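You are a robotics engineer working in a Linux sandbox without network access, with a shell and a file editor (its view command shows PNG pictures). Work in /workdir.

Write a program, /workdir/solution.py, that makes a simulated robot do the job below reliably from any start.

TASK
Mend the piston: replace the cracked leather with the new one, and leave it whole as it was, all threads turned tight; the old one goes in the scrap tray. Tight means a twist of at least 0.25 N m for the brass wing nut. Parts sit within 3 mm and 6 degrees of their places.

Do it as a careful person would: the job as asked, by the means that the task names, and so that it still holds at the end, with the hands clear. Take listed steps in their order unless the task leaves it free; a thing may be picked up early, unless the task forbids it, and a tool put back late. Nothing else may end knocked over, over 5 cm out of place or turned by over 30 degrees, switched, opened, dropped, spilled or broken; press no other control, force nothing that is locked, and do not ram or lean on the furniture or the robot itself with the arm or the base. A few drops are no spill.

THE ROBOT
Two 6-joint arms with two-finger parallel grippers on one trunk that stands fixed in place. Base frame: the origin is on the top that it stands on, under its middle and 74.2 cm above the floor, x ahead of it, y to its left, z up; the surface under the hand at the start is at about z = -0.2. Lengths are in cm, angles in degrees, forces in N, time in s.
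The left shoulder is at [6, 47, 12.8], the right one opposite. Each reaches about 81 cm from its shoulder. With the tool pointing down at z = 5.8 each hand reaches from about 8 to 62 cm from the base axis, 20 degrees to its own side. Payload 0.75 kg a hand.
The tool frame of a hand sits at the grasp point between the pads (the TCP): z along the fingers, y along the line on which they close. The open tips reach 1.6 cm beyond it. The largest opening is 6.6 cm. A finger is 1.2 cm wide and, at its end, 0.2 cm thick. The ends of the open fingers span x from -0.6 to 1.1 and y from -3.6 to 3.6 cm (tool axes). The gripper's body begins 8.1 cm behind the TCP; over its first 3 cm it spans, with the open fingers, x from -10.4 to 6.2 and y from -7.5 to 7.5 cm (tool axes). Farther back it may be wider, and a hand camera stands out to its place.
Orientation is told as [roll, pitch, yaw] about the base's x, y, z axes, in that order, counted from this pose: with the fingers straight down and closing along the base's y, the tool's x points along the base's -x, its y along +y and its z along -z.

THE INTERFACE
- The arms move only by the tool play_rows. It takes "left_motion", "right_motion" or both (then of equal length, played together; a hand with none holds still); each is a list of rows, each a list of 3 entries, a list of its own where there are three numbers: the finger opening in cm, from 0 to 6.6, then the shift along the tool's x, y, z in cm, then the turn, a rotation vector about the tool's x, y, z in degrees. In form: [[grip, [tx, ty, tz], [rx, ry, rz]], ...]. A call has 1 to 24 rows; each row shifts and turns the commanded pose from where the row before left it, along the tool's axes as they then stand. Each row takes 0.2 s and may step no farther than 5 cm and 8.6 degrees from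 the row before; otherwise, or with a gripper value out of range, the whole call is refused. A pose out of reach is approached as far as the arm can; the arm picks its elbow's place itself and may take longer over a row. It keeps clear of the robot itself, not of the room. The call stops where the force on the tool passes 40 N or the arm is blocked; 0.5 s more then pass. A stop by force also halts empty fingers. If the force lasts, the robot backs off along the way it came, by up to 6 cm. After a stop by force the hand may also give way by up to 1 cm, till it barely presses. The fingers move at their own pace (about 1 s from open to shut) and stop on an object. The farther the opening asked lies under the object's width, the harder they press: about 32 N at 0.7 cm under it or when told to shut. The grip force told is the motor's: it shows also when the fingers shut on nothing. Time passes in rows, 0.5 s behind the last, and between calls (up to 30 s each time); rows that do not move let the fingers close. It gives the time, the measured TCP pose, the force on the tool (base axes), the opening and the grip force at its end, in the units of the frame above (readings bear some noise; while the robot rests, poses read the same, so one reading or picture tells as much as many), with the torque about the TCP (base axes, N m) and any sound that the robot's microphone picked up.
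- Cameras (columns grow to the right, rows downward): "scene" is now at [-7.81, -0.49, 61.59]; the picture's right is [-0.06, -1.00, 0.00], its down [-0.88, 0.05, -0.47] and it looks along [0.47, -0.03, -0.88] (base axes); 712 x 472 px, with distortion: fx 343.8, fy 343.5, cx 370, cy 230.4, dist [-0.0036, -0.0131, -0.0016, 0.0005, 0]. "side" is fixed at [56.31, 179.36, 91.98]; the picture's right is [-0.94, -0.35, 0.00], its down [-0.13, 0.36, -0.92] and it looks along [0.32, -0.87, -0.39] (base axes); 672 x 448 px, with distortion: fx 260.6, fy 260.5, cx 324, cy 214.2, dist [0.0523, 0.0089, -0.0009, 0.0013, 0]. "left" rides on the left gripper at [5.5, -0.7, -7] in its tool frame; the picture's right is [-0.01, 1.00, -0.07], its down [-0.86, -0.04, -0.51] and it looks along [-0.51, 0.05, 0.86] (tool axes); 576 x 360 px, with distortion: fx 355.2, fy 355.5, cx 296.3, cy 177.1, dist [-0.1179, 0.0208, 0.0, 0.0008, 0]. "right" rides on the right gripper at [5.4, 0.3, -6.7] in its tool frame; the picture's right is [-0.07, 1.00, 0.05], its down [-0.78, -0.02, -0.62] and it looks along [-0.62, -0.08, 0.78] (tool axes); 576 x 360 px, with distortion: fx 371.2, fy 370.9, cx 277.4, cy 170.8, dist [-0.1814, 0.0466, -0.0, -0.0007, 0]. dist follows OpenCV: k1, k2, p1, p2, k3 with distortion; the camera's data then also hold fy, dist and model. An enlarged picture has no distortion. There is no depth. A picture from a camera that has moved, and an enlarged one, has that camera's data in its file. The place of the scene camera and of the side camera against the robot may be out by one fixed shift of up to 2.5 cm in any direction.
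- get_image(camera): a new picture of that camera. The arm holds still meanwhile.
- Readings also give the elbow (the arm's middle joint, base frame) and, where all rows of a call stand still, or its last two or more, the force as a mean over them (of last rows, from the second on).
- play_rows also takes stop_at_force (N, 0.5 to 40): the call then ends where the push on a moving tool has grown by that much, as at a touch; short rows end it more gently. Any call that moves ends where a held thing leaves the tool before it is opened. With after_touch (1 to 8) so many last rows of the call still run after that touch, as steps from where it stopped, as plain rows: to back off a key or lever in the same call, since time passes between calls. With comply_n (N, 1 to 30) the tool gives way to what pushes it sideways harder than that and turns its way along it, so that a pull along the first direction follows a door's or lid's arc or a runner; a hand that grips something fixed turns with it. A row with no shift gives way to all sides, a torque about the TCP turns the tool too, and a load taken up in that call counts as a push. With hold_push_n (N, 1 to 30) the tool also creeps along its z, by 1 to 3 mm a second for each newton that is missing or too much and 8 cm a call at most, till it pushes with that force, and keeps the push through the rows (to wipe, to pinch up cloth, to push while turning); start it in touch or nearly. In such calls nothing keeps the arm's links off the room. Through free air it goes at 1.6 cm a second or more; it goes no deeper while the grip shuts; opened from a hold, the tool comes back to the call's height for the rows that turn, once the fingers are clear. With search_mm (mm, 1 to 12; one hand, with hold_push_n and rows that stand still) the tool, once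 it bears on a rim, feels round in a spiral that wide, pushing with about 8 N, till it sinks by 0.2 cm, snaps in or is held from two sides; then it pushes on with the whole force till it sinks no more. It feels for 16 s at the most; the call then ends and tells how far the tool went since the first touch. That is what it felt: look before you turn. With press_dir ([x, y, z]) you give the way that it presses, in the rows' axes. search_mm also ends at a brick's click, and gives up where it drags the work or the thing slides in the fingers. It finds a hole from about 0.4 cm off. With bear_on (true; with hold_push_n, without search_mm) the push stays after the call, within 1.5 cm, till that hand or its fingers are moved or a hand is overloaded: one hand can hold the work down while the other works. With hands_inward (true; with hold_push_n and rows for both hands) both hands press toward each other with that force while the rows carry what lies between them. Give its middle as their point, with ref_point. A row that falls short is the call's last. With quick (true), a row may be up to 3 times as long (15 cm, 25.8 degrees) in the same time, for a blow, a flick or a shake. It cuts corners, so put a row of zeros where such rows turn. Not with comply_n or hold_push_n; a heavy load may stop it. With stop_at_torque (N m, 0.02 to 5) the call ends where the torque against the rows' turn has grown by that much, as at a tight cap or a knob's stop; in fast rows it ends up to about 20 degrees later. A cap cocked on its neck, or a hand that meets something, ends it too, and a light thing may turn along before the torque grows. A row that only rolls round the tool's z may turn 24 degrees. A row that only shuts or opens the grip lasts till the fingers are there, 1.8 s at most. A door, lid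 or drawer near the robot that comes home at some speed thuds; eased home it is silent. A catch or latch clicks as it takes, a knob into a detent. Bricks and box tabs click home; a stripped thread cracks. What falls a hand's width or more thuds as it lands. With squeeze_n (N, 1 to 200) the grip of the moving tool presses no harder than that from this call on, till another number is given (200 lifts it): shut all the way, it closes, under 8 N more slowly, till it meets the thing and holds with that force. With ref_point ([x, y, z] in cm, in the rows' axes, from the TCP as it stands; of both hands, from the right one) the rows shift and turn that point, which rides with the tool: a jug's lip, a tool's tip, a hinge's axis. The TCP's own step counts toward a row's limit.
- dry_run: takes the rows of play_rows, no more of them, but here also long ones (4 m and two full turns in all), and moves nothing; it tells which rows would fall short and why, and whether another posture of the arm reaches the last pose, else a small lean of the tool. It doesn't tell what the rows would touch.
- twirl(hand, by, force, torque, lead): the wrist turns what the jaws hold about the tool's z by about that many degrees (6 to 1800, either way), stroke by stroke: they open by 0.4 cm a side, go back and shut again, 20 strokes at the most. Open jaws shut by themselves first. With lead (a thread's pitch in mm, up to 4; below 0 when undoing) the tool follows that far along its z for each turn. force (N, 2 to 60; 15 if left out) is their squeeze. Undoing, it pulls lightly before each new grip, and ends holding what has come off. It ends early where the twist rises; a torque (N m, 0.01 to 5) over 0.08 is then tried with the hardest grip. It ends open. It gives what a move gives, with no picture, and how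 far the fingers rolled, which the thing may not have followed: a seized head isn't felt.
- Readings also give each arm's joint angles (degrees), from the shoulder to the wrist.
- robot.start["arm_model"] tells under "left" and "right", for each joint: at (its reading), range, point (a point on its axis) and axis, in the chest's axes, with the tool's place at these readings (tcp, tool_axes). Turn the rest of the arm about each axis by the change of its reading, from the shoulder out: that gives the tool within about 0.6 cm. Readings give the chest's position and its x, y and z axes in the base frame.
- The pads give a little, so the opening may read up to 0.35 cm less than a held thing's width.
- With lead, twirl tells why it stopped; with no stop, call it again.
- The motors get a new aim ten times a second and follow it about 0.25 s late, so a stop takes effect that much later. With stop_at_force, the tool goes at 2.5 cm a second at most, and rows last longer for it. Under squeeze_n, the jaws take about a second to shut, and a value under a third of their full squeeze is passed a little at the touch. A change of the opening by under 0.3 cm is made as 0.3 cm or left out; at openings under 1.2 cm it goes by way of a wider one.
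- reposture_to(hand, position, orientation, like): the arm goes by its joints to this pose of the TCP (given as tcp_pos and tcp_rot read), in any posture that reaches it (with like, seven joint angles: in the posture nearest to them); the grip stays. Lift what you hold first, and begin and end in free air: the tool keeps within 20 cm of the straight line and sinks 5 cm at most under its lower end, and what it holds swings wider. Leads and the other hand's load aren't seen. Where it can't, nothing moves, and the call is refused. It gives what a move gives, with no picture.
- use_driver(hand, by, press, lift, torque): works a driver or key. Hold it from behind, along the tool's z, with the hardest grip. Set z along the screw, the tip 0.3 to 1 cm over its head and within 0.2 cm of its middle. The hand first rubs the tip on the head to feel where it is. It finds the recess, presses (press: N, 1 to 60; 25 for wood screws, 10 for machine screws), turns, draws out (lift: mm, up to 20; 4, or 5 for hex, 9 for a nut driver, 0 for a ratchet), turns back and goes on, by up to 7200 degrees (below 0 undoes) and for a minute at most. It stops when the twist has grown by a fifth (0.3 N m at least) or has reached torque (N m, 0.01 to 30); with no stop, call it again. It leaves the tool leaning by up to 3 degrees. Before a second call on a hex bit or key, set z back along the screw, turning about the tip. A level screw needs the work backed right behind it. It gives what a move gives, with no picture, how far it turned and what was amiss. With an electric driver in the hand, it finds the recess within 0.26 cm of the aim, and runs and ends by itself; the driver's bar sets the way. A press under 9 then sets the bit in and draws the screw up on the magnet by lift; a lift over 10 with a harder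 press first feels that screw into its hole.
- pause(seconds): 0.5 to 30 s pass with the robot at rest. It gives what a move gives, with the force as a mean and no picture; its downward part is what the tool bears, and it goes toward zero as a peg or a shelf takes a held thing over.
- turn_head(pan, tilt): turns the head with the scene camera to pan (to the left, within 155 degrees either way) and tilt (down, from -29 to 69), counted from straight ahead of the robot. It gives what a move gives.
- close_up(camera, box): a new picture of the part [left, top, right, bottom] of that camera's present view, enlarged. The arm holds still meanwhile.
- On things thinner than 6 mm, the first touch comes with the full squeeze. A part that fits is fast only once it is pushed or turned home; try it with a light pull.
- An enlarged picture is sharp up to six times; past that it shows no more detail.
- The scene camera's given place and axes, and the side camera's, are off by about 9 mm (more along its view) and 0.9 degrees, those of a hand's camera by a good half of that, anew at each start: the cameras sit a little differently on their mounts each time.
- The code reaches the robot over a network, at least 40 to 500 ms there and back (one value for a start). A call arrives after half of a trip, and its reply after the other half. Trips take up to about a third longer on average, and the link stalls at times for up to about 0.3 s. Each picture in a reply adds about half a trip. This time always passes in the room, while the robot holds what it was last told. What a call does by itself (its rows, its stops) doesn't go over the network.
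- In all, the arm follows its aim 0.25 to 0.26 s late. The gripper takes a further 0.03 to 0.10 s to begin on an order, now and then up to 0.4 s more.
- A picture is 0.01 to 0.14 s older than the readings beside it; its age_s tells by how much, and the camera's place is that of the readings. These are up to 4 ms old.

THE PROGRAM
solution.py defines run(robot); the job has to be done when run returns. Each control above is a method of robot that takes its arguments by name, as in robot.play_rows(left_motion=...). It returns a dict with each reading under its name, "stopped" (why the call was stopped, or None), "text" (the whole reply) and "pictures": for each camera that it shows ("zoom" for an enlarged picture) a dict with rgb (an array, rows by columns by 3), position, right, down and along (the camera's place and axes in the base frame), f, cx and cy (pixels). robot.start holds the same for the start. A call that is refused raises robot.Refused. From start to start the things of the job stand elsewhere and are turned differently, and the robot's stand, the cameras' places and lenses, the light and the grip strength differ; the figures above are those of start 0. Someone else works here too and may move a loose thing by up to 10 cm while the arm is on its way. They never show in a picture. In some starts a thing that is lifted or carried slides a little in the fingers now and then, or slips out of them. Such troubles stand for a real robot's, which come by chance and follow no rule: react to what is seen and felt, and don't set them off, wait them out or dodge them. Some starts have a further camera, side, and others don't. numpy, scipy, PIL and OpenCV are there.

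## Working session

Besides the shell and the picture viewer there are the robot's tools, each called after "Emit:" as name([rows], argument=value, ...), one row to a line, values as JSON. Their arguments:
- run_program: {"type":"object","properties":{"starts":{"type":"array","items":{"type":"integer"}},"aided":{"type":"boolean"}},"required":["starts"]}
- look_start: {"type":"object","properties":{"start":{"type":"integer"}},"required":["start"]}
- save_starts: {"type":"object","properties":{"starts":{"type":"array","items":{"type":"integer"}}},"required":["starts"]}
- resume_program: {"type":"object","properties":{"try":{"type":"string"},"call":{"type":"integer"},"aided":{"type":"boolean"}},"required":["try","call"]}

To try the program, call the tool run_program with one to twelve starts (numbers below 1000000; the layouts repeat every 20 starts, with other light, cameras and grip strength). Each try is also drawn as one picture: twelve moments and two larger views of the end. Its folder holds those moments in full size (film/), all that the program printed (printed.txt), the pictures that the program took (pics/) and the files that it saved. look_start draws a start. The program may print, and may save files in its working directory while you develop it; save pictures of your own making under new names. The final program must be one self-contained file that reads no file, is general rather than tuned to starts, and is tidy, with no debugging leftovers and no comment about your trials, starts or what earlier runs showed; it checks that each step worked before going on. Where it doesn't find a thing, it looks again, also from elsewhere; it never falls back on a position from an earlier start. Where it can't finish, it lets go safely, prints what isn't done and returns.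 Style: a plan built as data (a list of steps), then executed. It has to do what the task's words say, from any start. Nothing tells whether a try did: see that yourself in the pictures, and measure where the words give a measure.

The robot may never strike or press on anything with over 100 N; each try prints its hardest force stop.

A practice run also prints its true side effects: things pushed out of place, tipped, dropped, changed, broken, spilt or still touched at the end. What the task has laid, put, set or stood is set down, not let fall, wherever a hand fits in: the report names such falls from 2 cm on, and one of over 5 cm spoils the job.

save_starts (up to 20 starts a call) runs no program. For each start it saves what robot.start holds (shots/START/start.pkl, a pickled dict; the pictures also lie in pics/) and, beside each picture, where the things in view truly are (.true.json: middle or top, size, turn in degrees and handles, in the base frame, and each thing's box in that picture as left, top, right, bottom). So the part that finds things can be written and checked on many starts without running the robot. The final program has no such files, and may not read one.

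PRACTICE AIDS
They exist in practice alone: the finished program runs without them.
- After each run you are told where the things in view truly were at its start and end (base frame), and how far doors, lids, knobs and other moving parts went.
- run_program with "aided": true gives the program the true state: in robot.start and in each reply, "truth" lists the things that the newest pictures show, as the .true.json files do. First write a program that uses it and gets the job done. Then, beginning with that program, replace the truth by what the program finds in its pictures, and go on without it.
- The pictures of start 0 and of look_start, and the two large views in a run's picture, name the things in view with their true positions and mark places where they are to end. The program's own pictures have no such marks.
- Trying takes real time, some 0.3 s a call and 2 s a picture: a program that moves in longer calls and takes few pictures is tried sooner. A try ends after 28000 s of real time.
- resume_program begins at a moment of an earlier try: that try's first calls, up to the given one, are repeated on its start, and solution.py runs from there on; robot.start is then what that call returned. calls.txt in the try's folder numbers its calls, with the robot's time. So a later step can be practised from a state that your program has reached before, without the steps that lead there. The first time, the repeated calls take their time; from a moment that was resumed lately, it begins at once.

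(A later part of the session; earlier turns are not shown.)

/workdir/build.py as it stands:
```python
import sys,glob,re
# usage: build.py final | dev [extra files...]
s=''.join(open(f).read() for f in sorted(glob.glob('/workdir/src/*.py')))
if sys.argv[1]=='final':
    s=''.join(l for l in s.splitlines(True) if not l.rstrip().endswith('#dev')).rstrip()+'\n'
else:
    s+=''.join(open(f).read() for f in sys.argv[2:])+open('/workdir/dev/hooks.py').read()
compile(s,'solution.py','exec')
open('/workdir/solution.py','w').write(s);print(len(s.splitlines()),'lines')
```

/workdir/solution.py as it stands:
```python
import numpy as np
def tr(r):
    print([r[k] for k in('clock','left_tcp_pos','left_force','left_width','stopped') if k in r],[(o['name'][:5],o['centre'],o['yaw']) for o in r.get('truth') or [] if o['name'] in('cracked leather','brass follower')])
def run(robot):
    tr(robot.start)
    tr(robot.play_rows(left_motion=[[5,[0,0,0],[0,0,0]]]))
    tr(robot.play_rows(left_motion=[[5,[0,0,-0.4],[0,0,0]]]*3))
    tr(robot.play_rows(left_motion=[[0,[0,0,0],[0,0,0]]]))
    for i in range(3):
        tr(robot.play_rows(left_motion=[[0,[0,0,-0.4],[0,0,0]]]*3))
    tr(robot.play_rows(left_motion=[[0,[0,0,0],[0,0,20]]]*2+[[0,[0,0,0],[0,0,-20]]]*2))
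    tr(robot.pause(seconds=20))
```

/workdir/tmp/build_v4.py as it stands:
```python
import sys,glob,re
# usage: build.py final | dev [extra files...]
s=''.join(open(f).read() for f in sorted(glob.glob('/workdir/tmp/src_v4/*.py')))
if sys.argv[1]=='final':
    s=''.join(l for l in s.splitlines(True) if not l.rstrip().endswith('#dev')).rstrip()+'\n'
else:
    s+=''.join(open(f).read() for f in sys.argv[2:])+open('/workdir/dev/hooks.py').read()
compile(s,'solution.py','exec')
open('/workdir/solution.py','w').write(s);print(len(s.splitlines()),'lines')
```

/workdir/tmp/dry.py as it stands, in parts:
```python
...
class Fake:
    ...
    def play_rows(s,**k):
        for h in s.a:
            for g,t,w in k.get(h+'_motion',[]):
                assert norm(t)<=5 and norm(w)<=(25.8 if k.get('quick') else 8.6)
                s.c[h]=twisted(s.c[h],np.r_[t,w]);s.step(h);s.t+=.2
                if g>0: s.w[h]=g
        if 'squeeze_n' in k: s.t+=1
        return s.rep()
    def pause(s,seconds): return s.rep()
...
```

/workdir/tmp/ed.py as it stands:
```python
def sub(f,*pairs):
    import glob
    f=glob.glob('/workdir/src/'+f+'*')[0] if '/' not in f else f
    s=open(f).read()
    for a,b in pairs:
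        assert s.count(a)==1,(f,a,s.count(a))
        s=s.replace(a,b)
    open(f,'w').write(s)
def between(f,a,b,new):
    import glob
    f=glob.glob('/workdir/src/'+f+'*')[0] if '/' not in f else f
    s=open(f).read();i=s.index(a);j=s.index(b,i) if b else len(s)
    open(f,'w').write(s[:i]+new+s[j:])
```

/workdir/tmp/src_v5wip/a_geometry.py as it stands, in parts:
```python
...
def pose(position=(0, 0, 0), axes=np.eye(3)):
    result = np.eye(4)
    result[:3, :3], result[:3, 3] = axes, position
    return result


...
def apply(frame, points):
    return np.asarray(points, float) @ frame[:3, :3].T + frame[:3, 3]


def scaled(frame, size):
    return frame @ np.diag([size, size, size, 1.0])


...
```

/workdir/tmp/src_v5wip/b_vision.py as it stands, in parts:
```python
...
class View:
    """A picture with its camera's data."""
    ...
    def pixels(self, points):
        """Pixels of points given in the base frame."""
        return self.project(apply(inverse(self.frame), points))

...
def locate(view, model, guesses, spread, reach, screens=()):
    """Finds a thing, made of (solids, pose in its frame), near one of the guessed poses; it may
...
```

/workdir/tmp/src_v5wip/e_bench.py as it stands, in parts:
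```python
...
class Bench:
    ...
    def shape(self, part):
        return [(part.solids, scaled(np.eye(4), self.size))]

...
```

View /workdir/tmp/a.jpg

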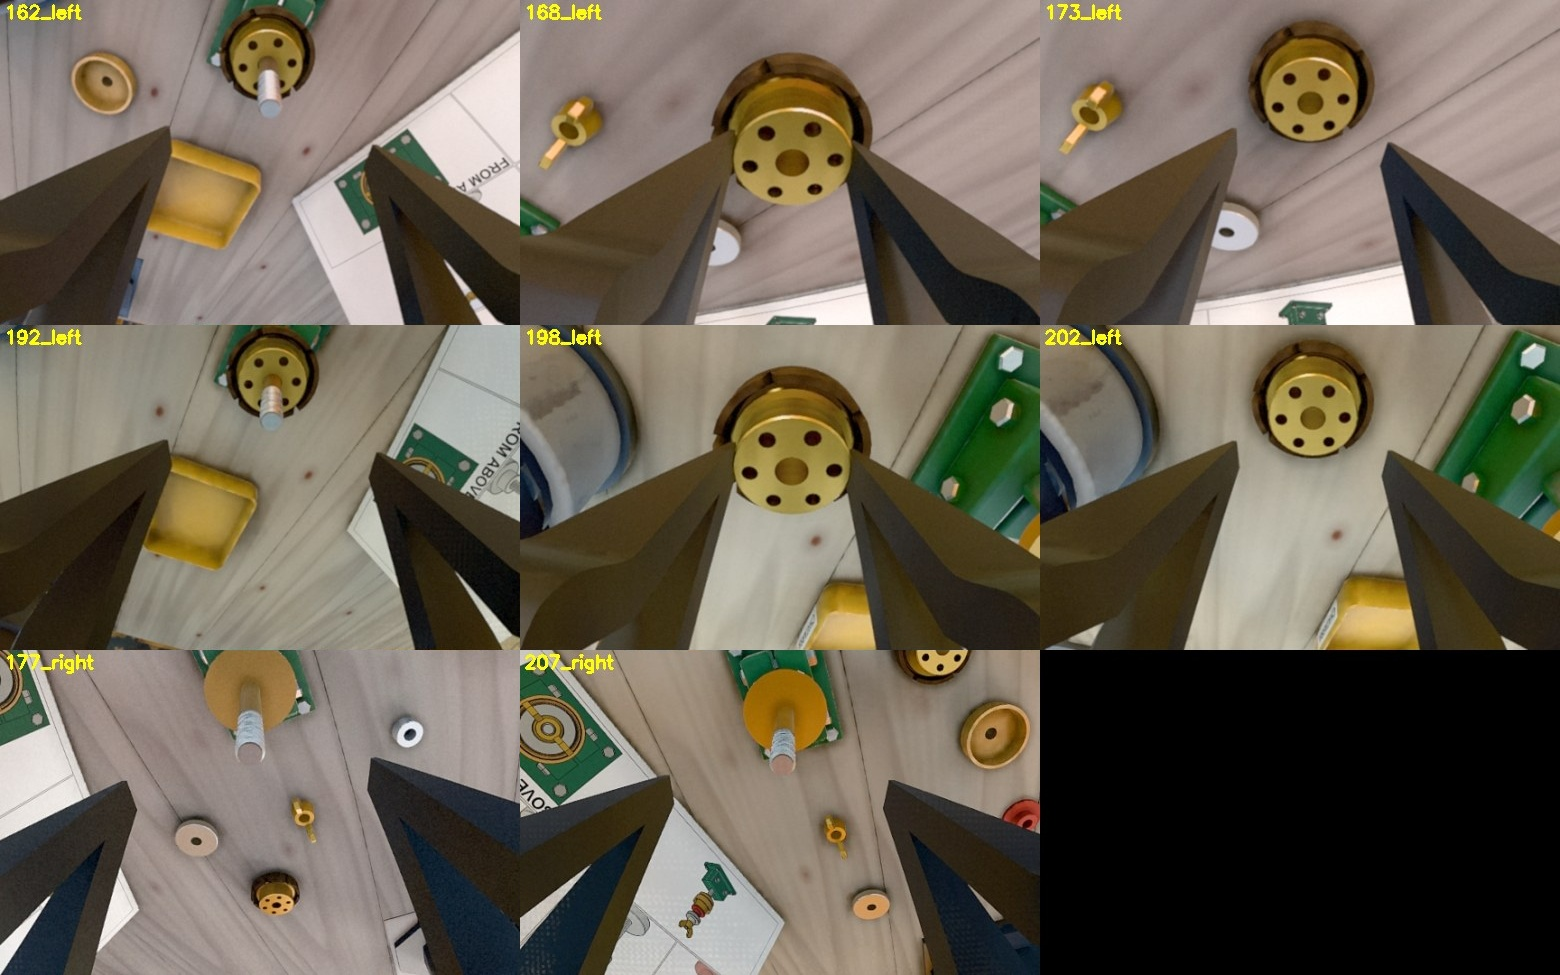

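Emit:
resume_program(try="024_start43", call=133, aided=true)

```text
start 43: the program ran to its end; ended at 337 s after 8 calls; force stops 0; side effects: pp follower is still touched; picture: runs/027_start43/film.png
truly, at the start (base frame, cm): new leather middle [9.0, -9.3, 0.7], turned -129.0 degrees; brass follower middle [20.5, 0.6, 8.8], turned -92.0 degrees; red rubber valve middle [20.5, 0.6, 10.6], turned -92.0 degrees; steel valve guard middle [20.5, 0.6, 11.9], turned -92.0 degrees; white spacer middle [20.5, 0.6, 13.1], turned -92.0 degrees; brass wing nut middle [20.5, 0.6, 14.9], turned -92.0 degrees; cracked leather middle [20.5, 0.6, 8.0], turned -92.0 degrees; scrap tray top [20.8, -19.2, 0.3], turned -91.0 degrees; scrap tray middle [20.8, -19.2, 1.4], turned -91.0 degrees; piston leaflet middle [46.2, -0.8, 12.3], turned -110.0 degrees
truly, at the end (base frame, cm): new leather middle [9.0, -9.3, 0.7], turned -129.0 degrees; brass follower middle [20.5, 0.5, 11.8], turned -91.0 degrees; red rubber valve middle [10.9, 19.0, 0.5], turned -99.0 degrees; steel valve guard middle [31.6, 12.9, 0.6], turned -72.0 degrees; white spacer middle [10.7, 10.1, 0.5], turned -101.0 degrees; brass wing nut middle [21.3, 14.5, 1.1], turned -88.0 degrees; cracked leather middle [20.5, 0.6, 8.0], turned -92.0 degrees; scrap tray top [20.8, -19.2, 0.3], turned -91.0 degrees; scrap tray middle [20.8, -19.2, 1.4], turned -91.0 degrees; piston leaflet middle [46.2, -0.8, 12.3], turned -110.0 degrees
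[304.5, [20.52, 0.35, 10.51], [3.1, -5.8, 6.8], 3.68, None] [('brass', [20.5, 0.6, 8.8], -92.0), ('crack', [20.5, 0.6, 8.0], -92.0)]
[306.6, [20.53, 0.34, 10.51], [1.1, -2.0, 0.8], 4.98, None] [('brass', [20.5, 0.6, 8.8], -92.0), ('crack', [20.5, 0.6, 8.0], -92.0)]
[308.0, [20.42, 0.59, 10.96], [-1.1, 4.3, -1.9], 4.98, None] [('brass', [20.5, 0.6, 8.8], -92.0), ('crack', [20.5, 0.6, 8.0], -92.0)]
[309.6, [20.4, 0.63, 11.1], [-1.3, 3.4, 1.0], 3.68, None] [('brass', [20.5, 0.6, 8.8], -92.0), ('crack', [20.5, 0.6, 8.0], -92.0)]
[311.1, [20.38, 0.61, 11.99], [-1.3, 3.0, -3.5], 3.66, None] [('brass', [20.5, 0.6, 9.7], -92.0), ('crack', [20.5, 0.6, 8.0], -92.0)]
[312.5, [20.42, 0.51, 13.03], [-0.1, 3.2, -4.6], 3.66, None] [('brass', [20.5, 0.6, 10.8], -92.0), ('crack', [20.5, 0.6, 8.0], -92.0)]
[314.0, [20.42, 0.46, 14.12], [-0.8, 2.3, -4.4], 3.66, None] [('brass', [20.5, 0.5, 11.8], -92.0), ('crack', [20.5, 0.6, 8.0], -92.0)]
[315.6, [20.44, 0.44, 14.12], [0.9, -1.0, -3.4], 3.66, None] [('brass', [20.5, 0.5, 11.8], -92.0), ('crack', [20.5, 0.6, 8.0], -92.0)]
[336.4, [20.45, 0.45, 14.13], [1.3, -3.8, -1.4], 3.66, None] [('brass', [20.5, 0.5, 11.8], -91.0), ('crack', [20.5, 0.6, 8.0], -92.0)]
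```

```bash
cd /workdir && python tmp/build_v4.py final >/dev/null && cp solution.py tmp/sol_v4.py && cat > tmp/depth.py <<'E'
import sys,glob,json,os,cv2,numpy as np
sys.path.insert(0,'/workdir/tmp'); import sol_v4 as S
from sol_v4 import *
np.set_printoptions(precision=2,suppress=True)
def load(f):
    j=json.load(open(f[:-3]+'json')); j['rgb']=cv2.imread(f)[...,::-1]; return j
print(json.load(open('runs/024_start43/pics/168_left.json')))
E
python tmp/depth.py
```

```text
{'position': [23.87, 26.83, 13.35], 'right': [0.6848, 0.7279, -0.0363], 'down': [0.5965, -0.5312, 0.6017], 'along': [0.4187, -0.4336, -0.7979], 'f': 338.2, 'cx': 281.1, 'cy': 180.7, 'fy': 337.8, 'dist': [-0.117, 0.0276, 0.0013, -0.0006, 0], 'model': 'radial', 'age_s': 0.039}
```

View /workdir/runs/026_start43/pics/168_zoom.png

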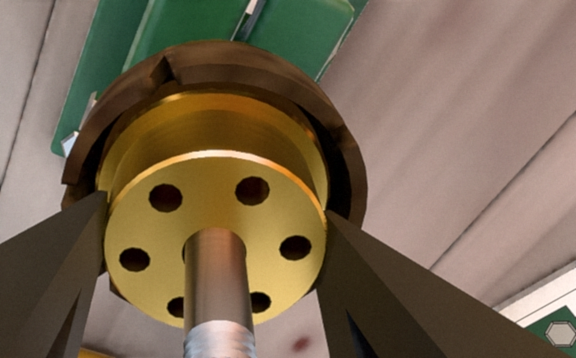

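```bash
cd /workdir && cat > solution.py <<'E'
import numpy as np
def z(r,n): return [o['centre'][2] for o in r['truth'] if o['name']==n][0]
def run(robot):
    def go(g,dz): 
        n=max(1,int(abs(dz)/0.4)+1); return robot.play_rows(left_motion=[[g,[0,0,-dz/n],[0,0,0]]]*n)
    for target in (10.51,10.6,10.4,10.7,10.3,10.55,10.8,10.45,10.2,10.65,10.1,10.5):
        r=go(6.5,0)
        for i in range(8):
            e=target-r['left_tcp_pos'][2]
            if abs(e)<0.04: break
            r=go(6.5,e+0.1*np.sign(e))
        a=go(0,0)
        b=go(0,2.0)
        print(target,r['left_tcp_pos'],a['left_tcp_pos'],a['left_force'],a['left_width'],z(b,'brass follower'),z(b,'cracked leather'))
        r=go(0,-2.0)
        for i in range(8):
            if z(r,'brass follower')<8.85: break
            r=go(0,-0.25)
E
```

```text
(no output)
```

Emit:
resume_program(try="024_start43", call=133, aided=true)

```text
start 43: the program ran to its end; ended at 466 s after 107 calls; force stops 0; side effects: pp follower is still touched; picture: runs/028_start43/film.png
truly, at the start (base frame, cm): new leather middle [9.0, -9.3, 0.7], turned -129.0 degrees; brass follower middle [20.5, 0.6, 8.8], turned -92.0 degrees; red rubber valve middle [20.5, 0.6, 10.6], turned -92.0 degrees; steel valve guard middle [20.5, 0.6, 11.9], turned -92.0 degrees; white spacer middle [20.5, 0.6, 13.1], turned -92.0 degrees; brass wing nut middle [20.5, 0.6, 14.9], turned -92.0 degrees; cracked leather middle [20.5, 0.6, 8.0], turned -92.0 degrees; scrap tray top [20.8, -19.2, 0.3], turned -91.0 degrees; scrap tray middle [20.8, -19.2, 1.4], turned -91.0 degrees; piston leaflet middle [46.2, -0.8, 12.3], turned -110.0 degrees
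truly, at the end (base frame, cm): new leather middle [9.0, -9.3, 0.7], turned -129.0 degrees; brass follower middle [20.5, 0.5, 8.8], turned -109.0 degrees; red rubber valve middle [10.9, 19.0, 0.5], turned -99.0 degrees; steel valve guard middle [31.6, 12.9, 0.6], turned -72.0 degrees; white spacer middle [10.7, 10.1, 0.5], turned -101.0 degrees; brass wing nut middle [21.3, 14.5, 1.1], turned -88.0 degrees; cracked leather middle [20.5, 0.5, 8.0], turned -91.0 degrees; scrap tray top [20.8, -19.2, 0.3], turned -91.0 degrees; scrap tray middle [20.8, -19.2, 1.4], turned -91.0 degrees; piston leaflet middle [46.2, -0.8, 12.3], turned -110.0 degrees
10.51 [20.53, 0.34, 10.51] [20.54, 0.38, 10.51] [-0.4, 1.7, -0.1] 3.68 9.9 8.0
10.6 [20.45, 0.29, 10.58] [20.47, 0.3, 10.58] [0.5, -0.2, -0.7] 3.68 9.6 8.0
10.4 [20.31, 0.53, 10.38] [20.43, 0.54, 10.5] [-1.7, 5.2, -0.1] 3.64 10.0 8.0
10.7 [20.4, 0.58, 10.69] [20.4, 0.58, 10.74] [-0.7, 4.0, 0.2] 3.56 9.9 8.0
10.3 [20.41, 0.65, 10.28] [20.43, 0.62, 10.42] [0.3, 2.7, 1.3] 3.52 10.2 8.0
10.55 [20.44, 0.43, 10.46] [20.45, 0.47, 10.46] [-1.0, 5.2, 0.5] 3.52 10.1 8.0
10.8 [20.42, 0.46, 10.79] [20.45, 0.5, 10.79] [-0.9, 2.1, -0.6] 3.52 10.1 8.0
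10.45 [20.48, 0.26, 10.45] [20.5, 0.26, 10.18] [1.3, -2.0, 5.7] 3.52 9.8 9.0
10.2 [19.98, 0.1, 10.23] [20.49, 0.23, 10.25] [-1.4, 0.8, 0.7] 3.52 9.5 8.8
10.65 [20.4, 0.53, 10.69] [20.44, 0.46, 10.87] [-1.0, 4.4, 0.1] 3.52 9.9 9.1
10.1 [20.56, 0.16, 10.09] [20.52, 0.22, 9.89] [2.0, -0.5, 3.1] 5.28 9.5 8.8
10.5 [20.41, 0.48, 10.52] [20.4, 0.47, 10.57] [-2.5, 5.0, -0.4] 3.52 10.0 9.2
```

```bash
cd /workdir && cat > solution.py <<'E'
import numpy as np
def z(r,n): return [(o['centre'][2],o['yaw']) for o in r['truth'] if o['name']==n][0]
def run(robot):
    R=[robot.start]
    def go(g,dz,dx=0,rz=0,rx=0,ry=0,**k): 
        n=max(1,int(abs(dz)/0.4)+1,int(abs(rz)/6)+1); R[0]=robot.play_rows(left_motion=[[g,[dx/n,0,-dz/n],[rx/n,ry/n,rz/n]]]*n,**k)
        odd=[q for q in R[0] if not q.startswith(('left','right','chest','head','taken')) and q not in('stopped','text','clock','pictures','truth')]
        if odd: print({q:R[0][q] for q in odd})
        return R[0]
    def say(t): r=R[0]; print(t,r['left_tcp_pos'][2],r['left_force'],z(r,'brass follower'),z(r,'cracked leather'))
    def height(target):
        for i in range(8):
            e=target-R[0]['left_tcp_pos'][2]
            if abs(e)<0.06: break
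            go(4.4,e+0.1*np.sign(e))
    def down():
        go(0,-1.5)
        for i in range(8):
            if z(R[0],'brass follower')[0]<8.85: break
            go(0,-0.25)
    def stuck(t):
        go(0,2.0); say(t); return z(R[0],'cracked leather')[0]>8.3
    stuck('first')
    down(); go(0,-1.6); say('pressed'); go(0,1.0); go(4.4,0); height(10.9); robot.pause(seconds=3); go(0,0)
    if not stuck('after press'): return
    go(0,0,rz=20);say('twisted in air');go(0,0,rz=-20)
    down(); go(0,-1.6); go(0,0,rz=25); say('twisted')
    if not stuck('after twist'): return
    go(0,0,dx=1.5); say('side')
    if not stuck('after side'): return
E
```

```text
(no output)
```

Emit:
resume_program(try="024_start43", call=133, aided=true)

```text
start 43: the program ran to its end; ended at 333 s after 19 calls; force stops 0; side effects: pp follower is still touched; picture: runs/029_start43/film.png
truly, at the start (base frame, cm): new leather middle [9.0, -9.3, 0.7], turned -129.0 degrees; brass follower middle [20.5, 0.6, 8.8], turned -92.0 degrees; red rubber valve middle [20.5, 0.6, 10.6], turned -92.0 degrees; steel valve guard middle [20.5, 0.6, 11.9], turned -92.0 degrees; white spacer middle [20.5, 0.6, 13.1], turned -92.0 degrees; brass wing nut middle [20.5, 0.6, 14.9], turned -92.0 degrees; cracked leather middle [20.5, 0.6, 8.0], turned -92.0 degrees; scrap tray top [20.8, -19.2, 0.3], turned -91.0 degrees; scrap tray middle [20.8, -19.2, 1.4], turned -91.0 degrees; piston leaflet middle [46.2, -0.8, 12.3], turned -110.0 degrees
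truly, at the end (base frame, cm): new leather middle [9.0, -9.3, 0.7], turned -129.0 degrees; brass follower middle [20.5, 0.6, 9.5], turned -80.0 degrees; red rubber valve middle [10.9, 19.0, 0.5], turned -99.0 degrees; steel valve guard middle [31.6, 12.9, 0.6], turned -72.0 degrees; white spacer middle [10.7, 10.1, 0.5], turned -101.0 degrees; brass wing nut middle [21.3, 14.5, 1.1], turned -88.0 degrees; cracked leather middle [20.5, 0.6, 8.0], turned -87.0 degrees; scrap tray top [20.8, -19.2, 0.3], turned -91.0 degrees; scrap tray middle [20.8, -19.2, 1.4], turned -91.0 degrees; piston leaflet middle [46.2, -0.8, 12.3], turned -110.0 degrees
first 11.58 [-0.9, 1.1, -4.9] (9.8, -92.0) (9.1, -92.0)
pressed 9.83 [1.5, -1.4, 10.3] (8.8, -92.0) (8.0, -92.0)
after press 11.45 [-0.3, 1.8, -4.1] (9.5, -80.0) (8.0, -87.0)
```

```bash
cd /workdir && python - <<'E'
s=open('solution.py').read(); s=s[:s.index("    stuck('first')")]
s=s.replace("def height(target):","def height(target,g=4.4):").replace("go(4.4,e+","go(g,e+")
open('tmp/probe_head.py','w').write(s)
s+='''
    def regrip(h=10.9): go(4.4,0); height(h); go(0,0)
    def cure():
        for k in range(3):
            down(); regrip()
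            if not stuck('  plain regrip'): return
        for k in range(2):
            down(); go(0,-1.6); go(0,1.0); regrip()
            if not stuck('  press regrip'): return
        for k in range(2):
            down(); go(0,-1.0); go(0,0,rz=20); go(0,0,rz=-20);go(0,0.5)
            if not stuck('  twist'): return
    regrip()
    for rep in range(2):
        go(0,-1.6); say('pressed'); go(0,1.2)
        if stuck('press only'): cure()
        down(); regrip(); go(0,0,dx=1.5); say('side'); go(0,0,dx=-1.5)
        if stuck('side only'): cure()
        down(); go(4.4,0); height(10.9); go(5.2,0); go(5.2,-1.6); say('on rim'); height(10.9,5.2); go(0,0)
        if stuck('rim touched'): cure()
        down(); regrip(10.2); say('deep')
        if stuck('deep from 4.4'): cure()
        down(); go(6.5,0); height(10.3,6.5); go(0,0); say('deep')
        if stuck('deep from 6.5'): cure()
        down(); regrip()
'''
open('solution.py','w').write(s)
E
```

```text
(no output)
```

Emit:
resume_program(try="024_start43", call=133, aided=true)

```text
start 43: the program ran to its end; ended at 939 s after 466 calls; force stops 0; side effects: pp follower is still touched; picture: runs/030_start43/film.png
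truly, at the start (base frame, cm): new leather middle [9.0, -9.3, 0.7], turned -129.0 degrees; brass follower middle [20.5, 0.6, 8.8], turned -92.0 degrees; red rubber valve middle [20.5, 0.6, 10.6], turned -92.0 degrees; steel valve guard middle [20.5, 0.6, 11.9], turned -92.0 degrees; white spacer middle [20.5, 0.6, 13.1], turned -92.0 degrees; brass wing nut middle [20.5, 0.6, 14.9], turned -92.0 degrees; cracked leather middle [20.5, 0.6, 8.0], turned -92.0 degrees; scrap tray top [20.8, -19.2, 0.3], turned -91.0 degrees; scrap tray middle [20.8, -19.2, 1.4], turned -91.0 degrees; piston leaflet middle [46.2, -0.8, 12.3], turned -110.0 degrees
truly, at the end (base frame, cm): new leather middle [9.0, -9.3, 0.7], turned -129.0 degrees; brass follower middle [20.5, 0.6, 8.8], turned -109.0 degrees; red rubber valve middle [10.9, 19.0, 0.5], turned -99.0 degrees; steel valve guard middle [31.6, 12.9, 0.6], turned -72.0 degrees; white spacer middle [10.7, 10.1, 0.5], turned -101.0 degrees; brass wing nut middle [21.3, 14.5, 1.1], turned -88.0 degrees; cracked leather middle [20.5, 0.7, 8.0], turned -100.0 degrees; scrap tray top [20.8, -19.2, 0.3], turned -91.0 degrees; scrap tray middle [20.8, -19.2, 1.4], turned -91.0 degrees; piston leaflet middle [46.2, -0.8, 12.3], turned -110.0 degrees
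99.0)
deep from 4.4 10.78 [1.9, -1.5, -7.0] (9.4, -109.0) (8.6, -100.0)
  plain regrip 12.22 [-1.5, 3.8, -4.6] (10.1, -109.0) (9.3, -100.0)
  plain regrip 11.87 [-1.1, 4.0, -4.8] (9.7, -109.0) (9.0, -100.0)
  plain regrip 11.76 [-0.9, 2.1, -5.0] (9.7, -109.0) (8.9, -100.0)
  press regrip 11.79 [-0.2, 0.4, -5.3] (9.8, -109.0) (9.0, -100.0)
  press regrip 12.08 [-0.9, 3.0, -4.5] (10.0, -109.0) (8.0, -101.0)
deep 10.28 [-0.6, 1.3, 2.3] (8.8, -109.0) (8.0, -102.0)
deep from 6.5 11.34 [0.5, 2.1, -6.7] (9.8, -109.0) (8.0, -102.0)
pressed 10.28 [2.8, -4.1, 11.4] (8.8, -109.0) (8.0, -102.0)
press only 11.66 [1.1, -3.0, -6.3] (10.1, -109.0) (9.3, -100.0)
  plain regrip 11.85 [1.2, 1.2, -5.9] (9.8, -109.0) (9.0, -100.0)
  plain regrip 12.26 [0.7, 2.0, -5.3] (10.1, -109.0) (9.3, -100.0)
  plain regrip 11.86 [-0.6, 3.3, -4.4] (9.7, -109.0) (8.9, -100.0)
  press regrip 12.17 [-0.3, 1.7, -5.0] (10.0, -109.0) (9.2, -100.0)
  press regrip 12.19 [-1.0, 2.9, -5.2] (10.1, -109.0) (9.3, -100.0)
  twist 11.67 [0.3, 2.1, -5.5] (9.9, -109.0) (9.1, -100.0)
  twist 10.93 [1.0, -0.5, -6.1] (9.6, -109.0) (8.8, -100.0)
side 10.2 [6.0, -14.4, 7.1] (8.8, -109.0) (8.0, -99.0)
side only 11.36 [-3.0, 11.2, -7.1] (9.9, -109.0) (8.0, -99.0)
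on rim 10.51 [0.7, -2.2, 1.7] (8.8, -109.0) (8.0, -100.0)
rim touched 11.58 [-0.1, -0.7, -7.7] (9.6, -109.0) (8.9, -100.0)
  plain regrip 12.02 [-0.1, 3.0, -5.5] (9.8, -109.0) (9.1, -100.0)
  plain regrip 11.65 [0.5, -2.2, -3.6] (9.6, -109.0) (8.6, -101.0)
  plain regrip 11.62 [0.0, 0.1, -10.9] (9.5, -109.0) (8.4, -99.0)
  press regrip 12.29 [-0.2, 3.4, -4.6] (10.1, -109.0) (9.2, -100.0)
  press regrip 11.79 [0.4, -0.4, -7.3] (9.6, -109.0) (8.8, -100.0)
  twist 11.54 [0.8, -0.2, -6.4] (9.7, -109.0) (9.0, -100.0)
  twist 11.08 [0.4, -1.7, -8.1] (9.6, -109.0) (8.8, -100.0)
deep 10.18 [2.4, -0.1, 4.7] (8.8, -109.0) (8.0, -100.0)
deep from 4.4 10.99 [1.1, -0.5, -5.8] (9.6, -109.0) (8.8, -100.0)
  plain regrip 11.76 [1.1, -3.0, -6.7] (9.8, -109.0) (9.1, -100.0)
  plain regrip 12.12 [-1.2, 2.2, -4.8] (10.0, -110.0) (9.3, -101.0)
  plain regrip 12.0 [-1.2, 4.0, -3.8] (9.9, -109.0) (9.1, -100.0)
  press regrip 11.65 [1.1, -0.8, -6.2] (9.4, -109.0) (8.6, -100.0)
  press regrip 12.01 [-1.8, 3.6, -4.5] (10.1, -109.0) (9.3, -100.0)
  twist 11.24 [0.8, -1.7, -6.9] (9.8, -109.0) (9.0, -100.0)
  twist 10.73 [0.4, -0.1, -5.5] (9.6, -109.0) (8.9, -100.0)
deep 10.3 [0.3, 0.9, 0.9] (8.8, -109.0) (8.0, -99.0)
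deep from 6.5 11.4 [0.5, -0.9, -5.6] (9.9, -109.0) (8.0, -100.0)
```

```bash
cd /workdir && head -22 runs/030_start43/printed.txt | awk '/deep from 4.4/{exit}1'
```

```text
pressed 10.2 [1.2, -4.8, 11.3] (8.8, -92.0) (8.0, -92.0)
press only 11.7 [-0.4, 1.4, -5.1] (10.3, -94.0) (8.0, -92.0)
side 10.43 [4.1, -13.9, 3.9] (8.8, -109.0) (8.0, -100.0)
side only 11.88 [-3.8, 8.2, -5.4] (10.2, -109.0) (9.4, -100.0)
  plain regrip 12.33 [-1.1, 5.6, -4.7] (10.3, -109.0) (9.5, -100.0)
  plain regrip 11.94 [-1.5, 2.4, -5.0] (9.8, -109.0) (9.0, -100.0)
  plain regrip 11.76 [-0.4, 3.3, -5.2] (9.7, -109.0) (8.9, -100.0)
  press regrip 12.21 [0.7, 1.8, -4.9] (10.1, -109.0) (8.0, -99.0)
on rim 10.24 [0.6, -0.8, 2.2] (8.8, -109.0) (8.0, -99.0)
rim touched 12.02 [0.3, 1.8, -4.8] (9.9, -109.0) (8.0, -99.0)
deep 10.2 [0.3, -3.4, 12.2] (8.8, -109.0) (8.0, -99.0)
```

```bash
cd /workdir && cp tmp/probe_head.py solution.py && cat >> solution.py <<'E'
    def say(t): r=R[0]; print(t,z(r,'brass follower')[1],z(r,'cracked leather')[::-1],end=' | ')
    def regrip(h=10.9): go(4.4,0); height(h); go(0,0)
    def cure():
        for k in range(6):
            down(); go(0,-0.5); go(0,0,rz=5); go(0,0.4)
            if not stuck(''): return
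    if stuck('first'): cure()
    for rep in range(16):
        print()
        down(); regrip(10.7)
        a=z(R[0],'brass follower')[1]-z(R[0],'cracked leather')[1]
        if rep%2: go(0,-0.5); go(0,0,rz=(a+4.5)%9-4.5); go(0,0.5)
        go(0,-1.6); go(0,0,dx=0.8); go(0,0,dx=-0.8); say('pressed'); go(0,1.2)
        if stuck('lift'): cure()
E
```

```text
(no output)
```

Emit:
resume_program(try="024_start43", call=133, aided=true)

```text
start 43: the program ran to its end; ended at 1098 s after 591 calls; force stops 1, the hardest at 40 N; side effects: pp follower is still touched; picture: runs/031_start43/film.png
truly, at the start (base frame, cm): new leather middle [9.0, -9.3, 0.7], turned -129.0 degrees; brass follower middle [20.5, 0.6, 8.8], turned -92.0 degrees; red rubber valve middle [20.5, 0.6, 10.6], turned -92.0 degrees; steel valve guard middle [20.5, 0.6, 11.9], turned -92.0 degrees; white spacer middle [20.5, 0.6, 13.1], turned -92.0 degrees; brass wing nut middle [20.5, 0.6, 14.9], turned -92.0 degrees; cracked leather middle [20.5, 0.6, 8.0], turned -92.0 degrees; scrap tray top [20.8, -19.2, 0.3], turned -91.0 degrees; scrap tray middle [20.8, -19.2, 1.4], turned -91.0 degrees; piston leaflet middle [46.2, -0.8, 12.3], turned -110.0 degrees
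truly, at the end (base frame, cm): new leather middle [9.0, -9.3, 0.7], turned -129.0 degrees; brass follower middle [20.5, 0.6, 10.1], turned 112.0 degrees; red rubber valve middle [10.9, 19.0, 0.5], turned -99.0 degrees; steel valve guard middle [31.6, 12.9, 0.6], turned -72.0 degrees; white spacer middle [10.7, 10.1, 0.5], turned -101.0 degrees; brass wing nut middle [21.3, 14.5, 1.1], turned -88.0 degrees; cracked leather middle [20.4, 0.6, 8.0], turned 129.0 degrees; scrap tray top [20.8, -19.2, 0.3], turned -91.0 degrees; scrap tray middle [20.8, -19.2, 1.4], turned -91.0 degrees; piston leaflet middle [46.2, -0.8, 12.3], turned -110.0 degrees
far': '1, the hardest at 40 N'}
{'stops so far': '1, the hardest at 40 N'}
pressed 112.0 (130.0, 8.0) | {'stops so far': '1, the hardest at 40 N'}
{'stops so far': '1, the hardest at 40 N'}
lift 113.0 (131.0, 9.4) | {'stops so far': '1, the hardest at 40 N'}
{'stops so far': '1, the hardest at 40 N'}
{'stops so far': '1, the hardest at 40 N'}
{'stops so far': '1, the hardest at 40 N'}
{'stops so far': '1, the hardest at 40 N'}
{'stops so far': '1, the hardest at 40 N'}
{'stops so far': '1, the hardest at 40 N'}
{'stops so far': '1, the hardest at 40 N'}
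{'stops so far': '1, the hardest at 40 N'}
{'stops so far': '1, the hardest at 40 N'}
 112.0 (129.0, 8.0) | 
{'stops so far': '1, the hardest at 40 N'}
{'stops so far': '1, the hardest at 40 N'}
{'stops so far': '1, the hardest at 40 N'}
{'stops so far': '1, the hardest at 40 N'}
{'stops so far': '1, the hardest at 40 N'}
{'stops so far': '1, the hardest at 40 N'}
{'stops so far': '1, the hardest at 40 N'}
{'stops so far': '1, the hardest at 40 N'}
{'stops so far': '1, the hardest at 40 N'}
{'stops so far': '1, the hardest at 40 N'}
{'stops so far': '1, the hardest at 40 N'}
{'stops so far': '1, the hardest at 40 N'}
{'stops so far': '1, the hardest at 40 N'}
pressed 112.0 (131.0, 8.0) | {'stops so far': '1, the hardest at 40 N'}
{'stops so far': '1, the hardest at 40 N'}
lift 112.0 (131.0, 8.0) | 
{'stops so far': '1, the hardest at 40 N'}
{'stops so far': '1, the hardest at 40 N'}
{'stops so far': '1, the hardest at 40 N'}
{'stops so far': '1, the hardest at 40 N'}
{'stops so far': '1, the hardest at 40 N'}
{'stops so far': '1, the hardest at 40 N'}
{'stops so far': '1, the hardest at 40 N'}
{'stops so far': '1, the hardest at 40 N'}
{'stops so far': '1, the hardest at 40 N'}
{'stops so far': '1, the hardest at 40 N'}
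{'stops so far': '1, the hardest at 40 N'}
{'stops so far': '1, the hardest at 40 N'}
{'stops so far': '1, the hardest at 40 N'}
{'stops so far': '1, the hardest at 40 N'}
{'stops so far': '1, the hardest at 40 N'}
{'stops so far': '1, the hardest at 40 N'}
{'stops so far': '1, the hardest at 40 N'}
{'stops so far': '1, the hardest at 40 N'}
{'stops so far': '1, the hardest at 40 N'}
{'stops so far': '1, the hardest at 40 N'}
{'stops so far': '1, the hardest at 40 N'}
{'stops so far': '1, the hardest at 40 N'}
{'stops so far': '1, the hardest at 40 N'}
pressed 111.0 (129.0, 8.0) | {'stops so far': '1, the hardest at 40 N'}
{'stops so far': '1, the hardest at 40 N'}
lift 112.0 (129.0, 8.0) |
```

```bash
cd /workdir && python -c "
s=open('runs/031_start43/printed.txt').read().replace(\"{'stops so far': '1, the hardest at 40 N'}\n\",'').replace('.0','');print(s)"; sed -i '/if odd: print/d' tmp/probe_head.py
```

```text
first -92 (-92, 9.1) |  -95 (-95, 9) |  -83 (-83, 8.8) |  -88 (-88, 8) | 
pressed -88 (-88, 8) | lift -88 (-88, 8) | 
pressed -87 (-86, 8) | lift -87 (-86, 8) | 
pressed -87 (-86, 8) | lift -87 (-86, 8) | 
pressed -86 (-86, 8) | lift -86 (-86, 9.2) |  -91 (-91, 8.7) |  -96 (-96, 8.7) |  -101 (-101, 8.8) |  -106 (-106, 8.6) |  -111 (-111, 8.6) |  -116 (-116, 8.8) | 
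pressed -116 (-116, 8) | lift -116 (-116, 9.7) |  -121 (-121, 9) |  -126 (-126, 8.7) |  -131 (-131, 8.6) |  -136 (-136, 8.7) |  -141 (-141, 9) |  -146 (-146, 8.9) | 
pressed -146 (-146, 8) | lift -146 (-146, 9.7) |  -151 (-151, 8.9) |  -156 (-156, 9.1) |  -161 (-161, 9) |  -166 (-166, 8.8) |  -171 (-171, 8.8) |  -176 (-176, 8.6) | 
pressed -176 (-176, 8) | lift -176 (-176, 9.6) |  179 (179, 9.1) |  174 (174, 8.9) |  169 (169, 8.8) |  164 (164, 8.6) |  159 (159, 8.7) |  153 (153, 8.6) | 
{'stops so far': '1, the hardest at 40 N', 'stopped in row 1 (left hand)': 'the force on the tool passed its limit at 40 N (the readings are from after the stop); the commanded pose is now the measured one'}
pressed 154 (154, 8) | lift 154 (154, 9.4) |  150 (150, 9.2) |  145 (145, 9) |  140 (140, 9) |  134 (134, 8.8) |  129 (129, 8.9) |  124 (124, 8.8) | 
pressed 130 (138, 8) | lift 124 (138, 8) | 
pressed 120 (138, 8) | lift 120 (138, 8) | 
pressed 120 (138, 8) | lift 120 (138, 8) | 
pressed 120 (138, 8) | lift 120 (138, 9.3) |  115 (133, 9.2) |  113 (131, 9) |  113 (131, 9) |  113 (131, 8.6) |  112 (130, 9.2) |  113 (130, 8) | 
pressed 112 (132, 8) | lift 113 (132, 8) | 
pressed 112 (130, 8) | lift 113 (131, 9.4) |  112 (129, 8) | 
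pressed 112 (131, 8) | lift 112 (131, 8) | 
pressed 111 (129, 8) | lift 112 (129, 8) | 
```

```bash
cd /workdir && cp tmp/probe_head.py solution.py && cat >> solution.py <<'E'
    say('start'); go(0,0,rz=5); say('twisted'); stuck('lift')
E
```

```text
(no output)
```

Emit:
resume_program(try="024_start43", call=133, aided=true)

```text
start 43: the program ran to its end; ended at 308 s after 2 calls; force stops 0; side effects: pp follower is still touched; picture: runs/032_start43/film.png
truly, at the start (base frame, cm): new leather middle [9.0, -9.3, 0.7], turned -129.0 degrees; brass follower middle [20.5, 0.6, 8.8], turned -92.0 degrees; red rubber valve middle [20.5, 0.6, 10.6], turned -92.0 degrees; steel valve guard middle [20.5, 0.6, 11.9], turned -92.0 degrees; white spacer middle [20.5, 0.6, 13.1], turned -92.0 degrees; brass wing nut middle [20.5, 0.6, 14.9], turned -92.0 degrees; cracked leather middle [20.5, 0.6, 8.0], turned -92.0 degrees; scrap tray top [20.8, -19.2, 0.3], turned -91.0 degrees; scrap tray middle [20.8, -19.2, 1.4], turned -91.0 degrees; piston leaflet middle [46.2, -0.8, 12.3], turned -110.0 degrees
truly, at the end (base frame, cm): new leather middle [9.0, -9.3, 0.7], turned -129.0 degrees; brass follower middle [20.5, 0.7, 9.9], turned -96.0 degrees; red rubber valve middle [10.9, 19.0, 0.5], turned -99.0 degrees; steel valve guard middle [31.6, 12.9, 0.6], turned -72.0 degrees; white spacer middle [10.7, 10.1, 0.5], turned -101.0 degrees; brass wing nut middle [21.3, 14.5, 1.1], turned -88.0 degrees; cracked leather middle [20.5, 0.7, 9.2], turned -96.0 degrees; scrap tray top [20.8, -19.2, 0.3], turned -91.0 degrees; scrap tray middle [20.8, -19.2, 1.4], turned -91.0 degrees; piston leaflet middle [46.2, -0.8, 12.3], turned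 -110.0 degrees
start 10.51 [3.1, -5.8, 6.8] (8.8, -92.0) (8.0, -92.0)
twisted 10.51 [1.5, -3.5, 2.0] (8.8, -96.0) (8.0, -96.0)
lift 11.68 [0.4, -1.0, -4.2] (9.9, -96.0) (9.2, -96.0)
```

Emit:
resume_program(try="024_start47", call=161, aided=true)

```text
start 47: the program ran to its end; ended at 317 s after 2 calls; force stops 0; side effects: pp follower is still touched; picture: runs/033_start47/film.png
truly, at the start (base frame, cm): new leather middle [8.9, 11.0, 0.0], turned -85.0 degrees; brass follower middle [24.1, 3.1, 7.8], turned -92.0 degrees; red rubber valve middle [24.1, 3.1, 9.6], turned -92.0 degrees; steel valve guard middle [24.1, 3.1, 10.8], turned -92.0 degrees; white spacer middle [24.1, 3.1, 12.0], turned -92.0 degrees; brass wing nut middle [24.1, 3.1, 13.7], turned -92.0 degrees; cracked leather middle [24.1, 3.1, 7.1], turned -92.0 degrees; scrap tray top [23.9, -17.0, -0.4], turned -89.0 degrees; piston leaflet middle [45.5, 9.8, 11.9], turned -77.0 degrees; scrap tray middle [23.9, -17.0, 0.6], turned -89.0 degrees
truly, at the end (base frame, cm): new leather middle [8.9, 11.0, 0.0], turned -85.0 degrees; brass follower middle [24.0, 3.1, 8.8], turned -99.0 degrees; red rubber valve middle [5.6, 20.8, -0.2], turned -116.0 degrees; steel valve guard middle [22.0, 26.8, -0.1], turned -77.0 degrees; white spacer middle [14.6, 19.2, -0.3], turned -99.0 degrees; brass wing nut middle [23.6, 16.3, 0.4], turned -83.0 degrees; cracked leather middle [24.1, 3.1, 7.1], turned -96.0 degrees; scrap tray top [23.9, -17.0, -0.4], turned -89.0 degrees; piston leaflet middle [45.5, 9.8, 11.9], turned -77.0 degrees; scrap tray middle [23.9, -17.0, 0.6], turned -89.0 degrees
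start 10.08 [0.6, -1.6, -1.2] (7.8, -92.0) (7.1, -92.0)
twisted 10.08 [-0.7, 2.4, -0.2] (7.8, -96.0) (7.1, -96.0)
lift 11.15 [0.2, 0.4, -2.9] (8.8, -99.0) (7.1, -96.0)
```

```bash
cd /workdir && cp tmp/probe_head.py solution.py && cat >> solution.py <<'E'
    def tilt(): print([(o['name'][:5],o['tilt'],o['centre']) for o in R[0]['truth'] if o['name'] in('cracked leather','brass follower')])
    def apart(): return z(R[0],'brass follower')[0]-z(R[0],'cracked leather')[0]>1.3
    say('start'); go(0,-5.8); say('down'); go(0,0,rz=14); say('twisted'); go(0,4); say('lift')
    if apart(): return
    go(0,0,rx=5);go(0,0,rx=5);go(0,0,rx=5); go(0,-3.4); say('peel'); tilt(); go(0,4); say('lift'); tilt()
E
```

```text
(no output)
```

Emit:
resume_program(try="024_start43", call=136, aided=true)

```text
start 43: the program ran to its end; ended at 333 s after 8 calls; force stops 1, the hardest at 50 N; side effects: pp follower is still touched; picture: runs/034_start43/film.png
truly, at the start (base frame, cm): new leather middle [9.0, -9.3, 0.7], turned -129.0 degrees; brass follower middle [20.5, 0.6, 8.8], turned -92.0 degrees; red rubber valve middle [20.5, 0.6, 10.6], turned -92.0 degrees; steel valve guard middle [20.5, 0.6, 11.9], turned -92.0 degrees; white spacer middle [20.5, 0.6, 13.1], turned -92.0 degrees; brass wing nut middle [20.5, 0.6, 14.9], turned -92.0 degrees; cracked leather middle [20.5, 0.6, 8.0], turned -92.0 degrees; scrap tray top [20.8, -19.2, 0.3], turned -91.0 degrees; scrap tray middle [20.8, -19.2, 1.4], turned -91.0 degrees; piston leaflet middle [46.2, -0.8, 12.3], turned -110.0 degrees
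truly, at the end (base frame, cm): new leather middle [9.0, -9.3, 0.7], turned -129.0 degrees; brass follower middle [26.8, 24.0, 4.8], turned -80.0 degrees; red rubber valve middle [10.9, 19.0, 0.5], turned -99.0 degrees; steel valve guard middle [31.6, 12.9, 0.6], turned -72.0 degrees; white spacer middle [10.7, 10.1, 0.5], turned -101.0 degrees; brass wing nut middle [21.3, 14.5, 1.1], turned -88.0 degrees; cracked leather middle [26.7, 22.0, 0.7], turned -71.0 degrees; scrap tray top [20.8, -19.2, 0.3], turned -91.0 degrees; scrap tray middle [20.8, -19.2, 1.4], turned -91.0 degrees; piston leaflet middle [46.2, -0.8, 12.3], turned -110.0 degrees
start 6.64 [0.7, -1.6, 0.0] (4.7, -67.0) (3.9, -67.0)
down 2.66 [-1.0, -0.3, 4.7] (1.5, -67.0) (0.7, -67.0)
twisted 2.64 [-0.1, -1.3, 1.3] (1.5, -80.0) (0.7, -80.0)
lift 5.53 [0.8, -0.2, -6.2] (4.4, -81.0) (3.6, -81.0)
peel 4.37 [-0.1, 5.3, 23.2] (3.2, -80.0) (0.7, -71.0)
[('brass', 15, [26.8, 23.1, 3.2]), ('crack', 0, [26.7, 22.0, 0.7])]
lift 6.02 [-1.1, -0.2, -4.6] (4.8, -80.0) (0.7, -71.0)
[('brass', 16, [26.8, 24.0, 4.8]), ('crack', 0, [26.7, 22.0, 0.7])]
```

Emit:
resume_program(try="024_start47", call=164, aided=true)

```text
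start 47: the program ran to its end; ended at 339 s after 8 calls; force stops 1, the hardest at 40 N; side effects: pp follower is still touched; picture: runs/035_start47/film.png
truly, at the start (base frame, cm): new leather middle [8.9, 11.0, 0.0], turned -85.0 degrees; brass follower middle [24.1, 3.1, 7.8], turned -92.0 degrees; red rubber valve middle [24.1, 3.1, 9.6], turned -92.0 degrees; steel valve guard middle [24.1, 3.1, 10.8], turned -92.0 degrees; white spacer middle [24.1, 3.1, 12.0], turned -92.0 degrees; brass wing nut middle [24.1, 3.1, 13.7], turned -92.0 degrees; cracked leather middle [24.1, 3.1, 7.1], turned -92.0 degrees; scrap tray top [23.9, -17.0, -0.4], turned -89.0 degrees; piston leaflet middle [45.5, 9.8, 11.9], turned -77.0 degrees; scrap tray middle [23.9, -17.0, 0.6], turned -89.0 degrees
truly, at the end (base frame, cm): new leather middle [8.9, 11.0, 0.0], turned -85.0 degrees; brass follower middle [13.2, 3.4, 3.5], turned -130.0 degrees; red rubber valve middle [5.6, 20.8, -0.2], turned -116.0 degrees; steel valve guard middle [22.0, 26.8, -0.1], turned -77.0 degrees; white spacer middle [14.6, 19.2, -0.3], turned -99.0 degrees; brass wing nut middle [23.6, 16.3, 0.4], turned -83.0 degrees; cracked leather middle [12.4, 3.2, 0.0], turned -126.0 degrees; scrap tray top [23.9, -17.0, -0.4], turned -89.0 degrees; scrap tray middle [23.9, -17.0, 0.6], turned -89.0 degrees; piston leaflet middle [45.5, 9.8, 11.9], turned -77.0 degrees
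start 6.49 [-0.8, -1.0, 0.1] (4.2, -105.0) (3.5, -105.0)
down 2.16 [1.3, 5.2, 27.9] (0.7, -110.0) (0.0, -109.0)
twisted 2.21 [-0.1, -1.6, 21.2] (0.7, -123.0) (0.0, -123.0)
lift 2.51 [-1.1, 0.8, -4.1] (1.1, -125.0) (0.0, -123.0)
peel 2.67 [0.2, -2.1, -1.2] (1.2, -130.0) (0.0, -125.0)
[('brass', 15, [12.4, 2.8, 1.2]), ('crack', 0, [12.2, 2.9, 0.0])]
lift 5.0 [-1.3, 0.6, -5.8] (3.5, -130.0) (0.0, -126.0)
[('brass', 15, [13.2, 3.4, 3.5]), ('crack', 0, [12.4, 3.2, 0.0])]
```

```bash
cd /workdir && cat > tmp/shade.py <<'E'
import glob,pickle,numpy as np,cv2
rows=[]
for f in sorted(glob.glob('runs/0[12]*/log.pkl')):
    if int(f[5:8])<15: continue
    for i,(n,k,r) in enumerate(pickle.load(open(f,'rb'))):
        if n not in('get_image','close_up'): continue
        (cam,p),=r['pictures'].items()
        for o in r.get('truth') or []:
            if 'leather' in o['name'] and 'centre' in o and o['centre'][2]<2.5:
                b=o.get('box'); 
                if isinstance(b,dict): b=b.get(cam)
                if b is None: continue
                h,w=p['rgb'].shape[:2]; x0,y0,x1,y1=b
                if x0<2 or y0<2 or x1>w-2 or y1>h-2: continue
                c=p['rgb'][int(y0+.2*(y1-y0)):int(y1-.2*(y1-y0)),int(x0+.2*(x1-x0)):int(x1-.2*(x1-x0))].reshape(-1,3)
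                if cam in('left','right') and not(abs((x0+x1)/2-w/2)<90 and y1<200): continue
                rows.append((f[5:16],i,cam,o['name'],*np.median(c,0),*np.median(p['rgb'].reshape(-1,3),0),cv2.resize(p['rgb'][int(y0):int(y1),int(x0):int(x1)],(60,60))))
pickle.dump(rows,open('tmp/shade.pkl','wb'))
for cam in('zoom','scene','left','right'):
    for n in('new leather','cracked leather'):
        a=np.array([r[4:10] for r in rows if r[2]==cam and r[3]==n])
        if len(a): print(cam,n,len(a),np.percentile(a[:,0],[0,2,10,50,90,98,100]).round(),np.percentile(a[:,0]/a[:,3],[0,2,10,50,90,98,100]).round(2))
E
python tmp/shade.py
```

```text
(no output)
```

```bash
cd /workdir && python - <<'E'
import pickle
L=pickle.load(open('runs/021_start23/log.pkl','rb'))
for n,k,r in L:
    if n=='close_up': print([o for o in r['truth'] if 'new' in o['name']]); print({k:v for k,v in r['pictures']['zoom'].items() if k!='rgb'});break
E
```

```text
[{'name': 'new leather', 'centre': [9.0, -9.3, 0.7], 'size': [5.5, 5.5, 1.6], 'yaw': -129.0, 'tilt': 0, 'foot_top_z': [-0.1, 1.5]}]
{'position': array([-7.78,  0.  , 61.61]), 'right': array([ 2.e-04, -1.e+00,  0.e+00]), 'down': array([-8.822e-01, -1.000e-04, -4.709e-01]), 'along': array([ 4.709e-01,  1.000e-04, -8.822e-01]), 'f': 1187.6, 'cx': 363.3, 'cy': 185.6, 'age_s': 0.133}
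```

```bash
cd /workdir && python - <<'E'
import sys; sys.path.insert(0,'tmp')
from ed import *
sub('/workdir/tmp/shade.py',("""                b=o.get('box'); 
                if isinstance(b,dict): b=b.get(cam)
                if b is None: continue
""","""                q=(np.array(o['centre'])-p['position'])@np.array([p['right'],p['down'],p['along']]).T
                if q[2]<3: continue
                u=q[:2]/q[2]*p['f']+[p['cx'],p['cy']]; rr=2.8/q[2]*p['f']; h,w=p['rgb'].shape[:2]
                if min(u)<rr or u[0]>w-rr or u[1]>h-rr or cam=='scene' or cam in('left','right') and not(abs(u[0]-w/2)<120 and u[1]<150): continue
                if cam!='zoom' and q[2]>16 and i%5: continue
                v=S.View(p); sz=o['size'][0]/5.6
                su,pl=S.locate(v,[(S.CUP,S.scaled(np.eye(4),sz))],[S.pose(np.array(o['centre'])-[0,0,.8])],[.5,.5,1,3,3,1],int(rr*.7))
                if su<0.45: continue
                u=v.pixels(S.apply(pl,[0,0,.8])); b=[*(u-rr),*(u+rr)]
"""),("import glob,","import sys; sys.path.insert(0,'tmp'); import sol_v4 as S\nimport glob,"),("                if cam in('left','right') and not(abs((x0+x1)/2-w/2)<90 and y1<200): continue\n",""))
E
time python tmp/shade.py
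```

```text
zoom new leather 83 [ 87.  89.  92. 122. 148. 170. 175.] [0.59 0.62 0.86 1.06 1.14 1.19 1.29]
zoom cracked leather 102 [21. 22. 28. 34. 42. 69. 69.] [0.22 0.25 0.25 0.27 0.34 0.4  0.41]
left new leather 15 [ 94.  97. 112. 128. 156. 193. 205.] [0.99 0.99 1.01 1.15 1.31 1.54 1.62]
left cracked leather 3 [31. 31. 32. 34. 36. 36. 36.] [0.3  0.3  0.31 0.33 0.36 0.37 0.37]
right new leather 12 [ 27.  43. 100. 123. 152. 156. 156.] [0.23 0.39 0.95 1.12 1.18 1.25 1.27]
right cracked leather 14 [29. 29. 30. 34. 49. 51. 52.] [0.33 0.33 0.33 0.38 0.42 0.45 0.45]
real	0m30.855s
user	0m27.578s
sys	0m3.265s
```

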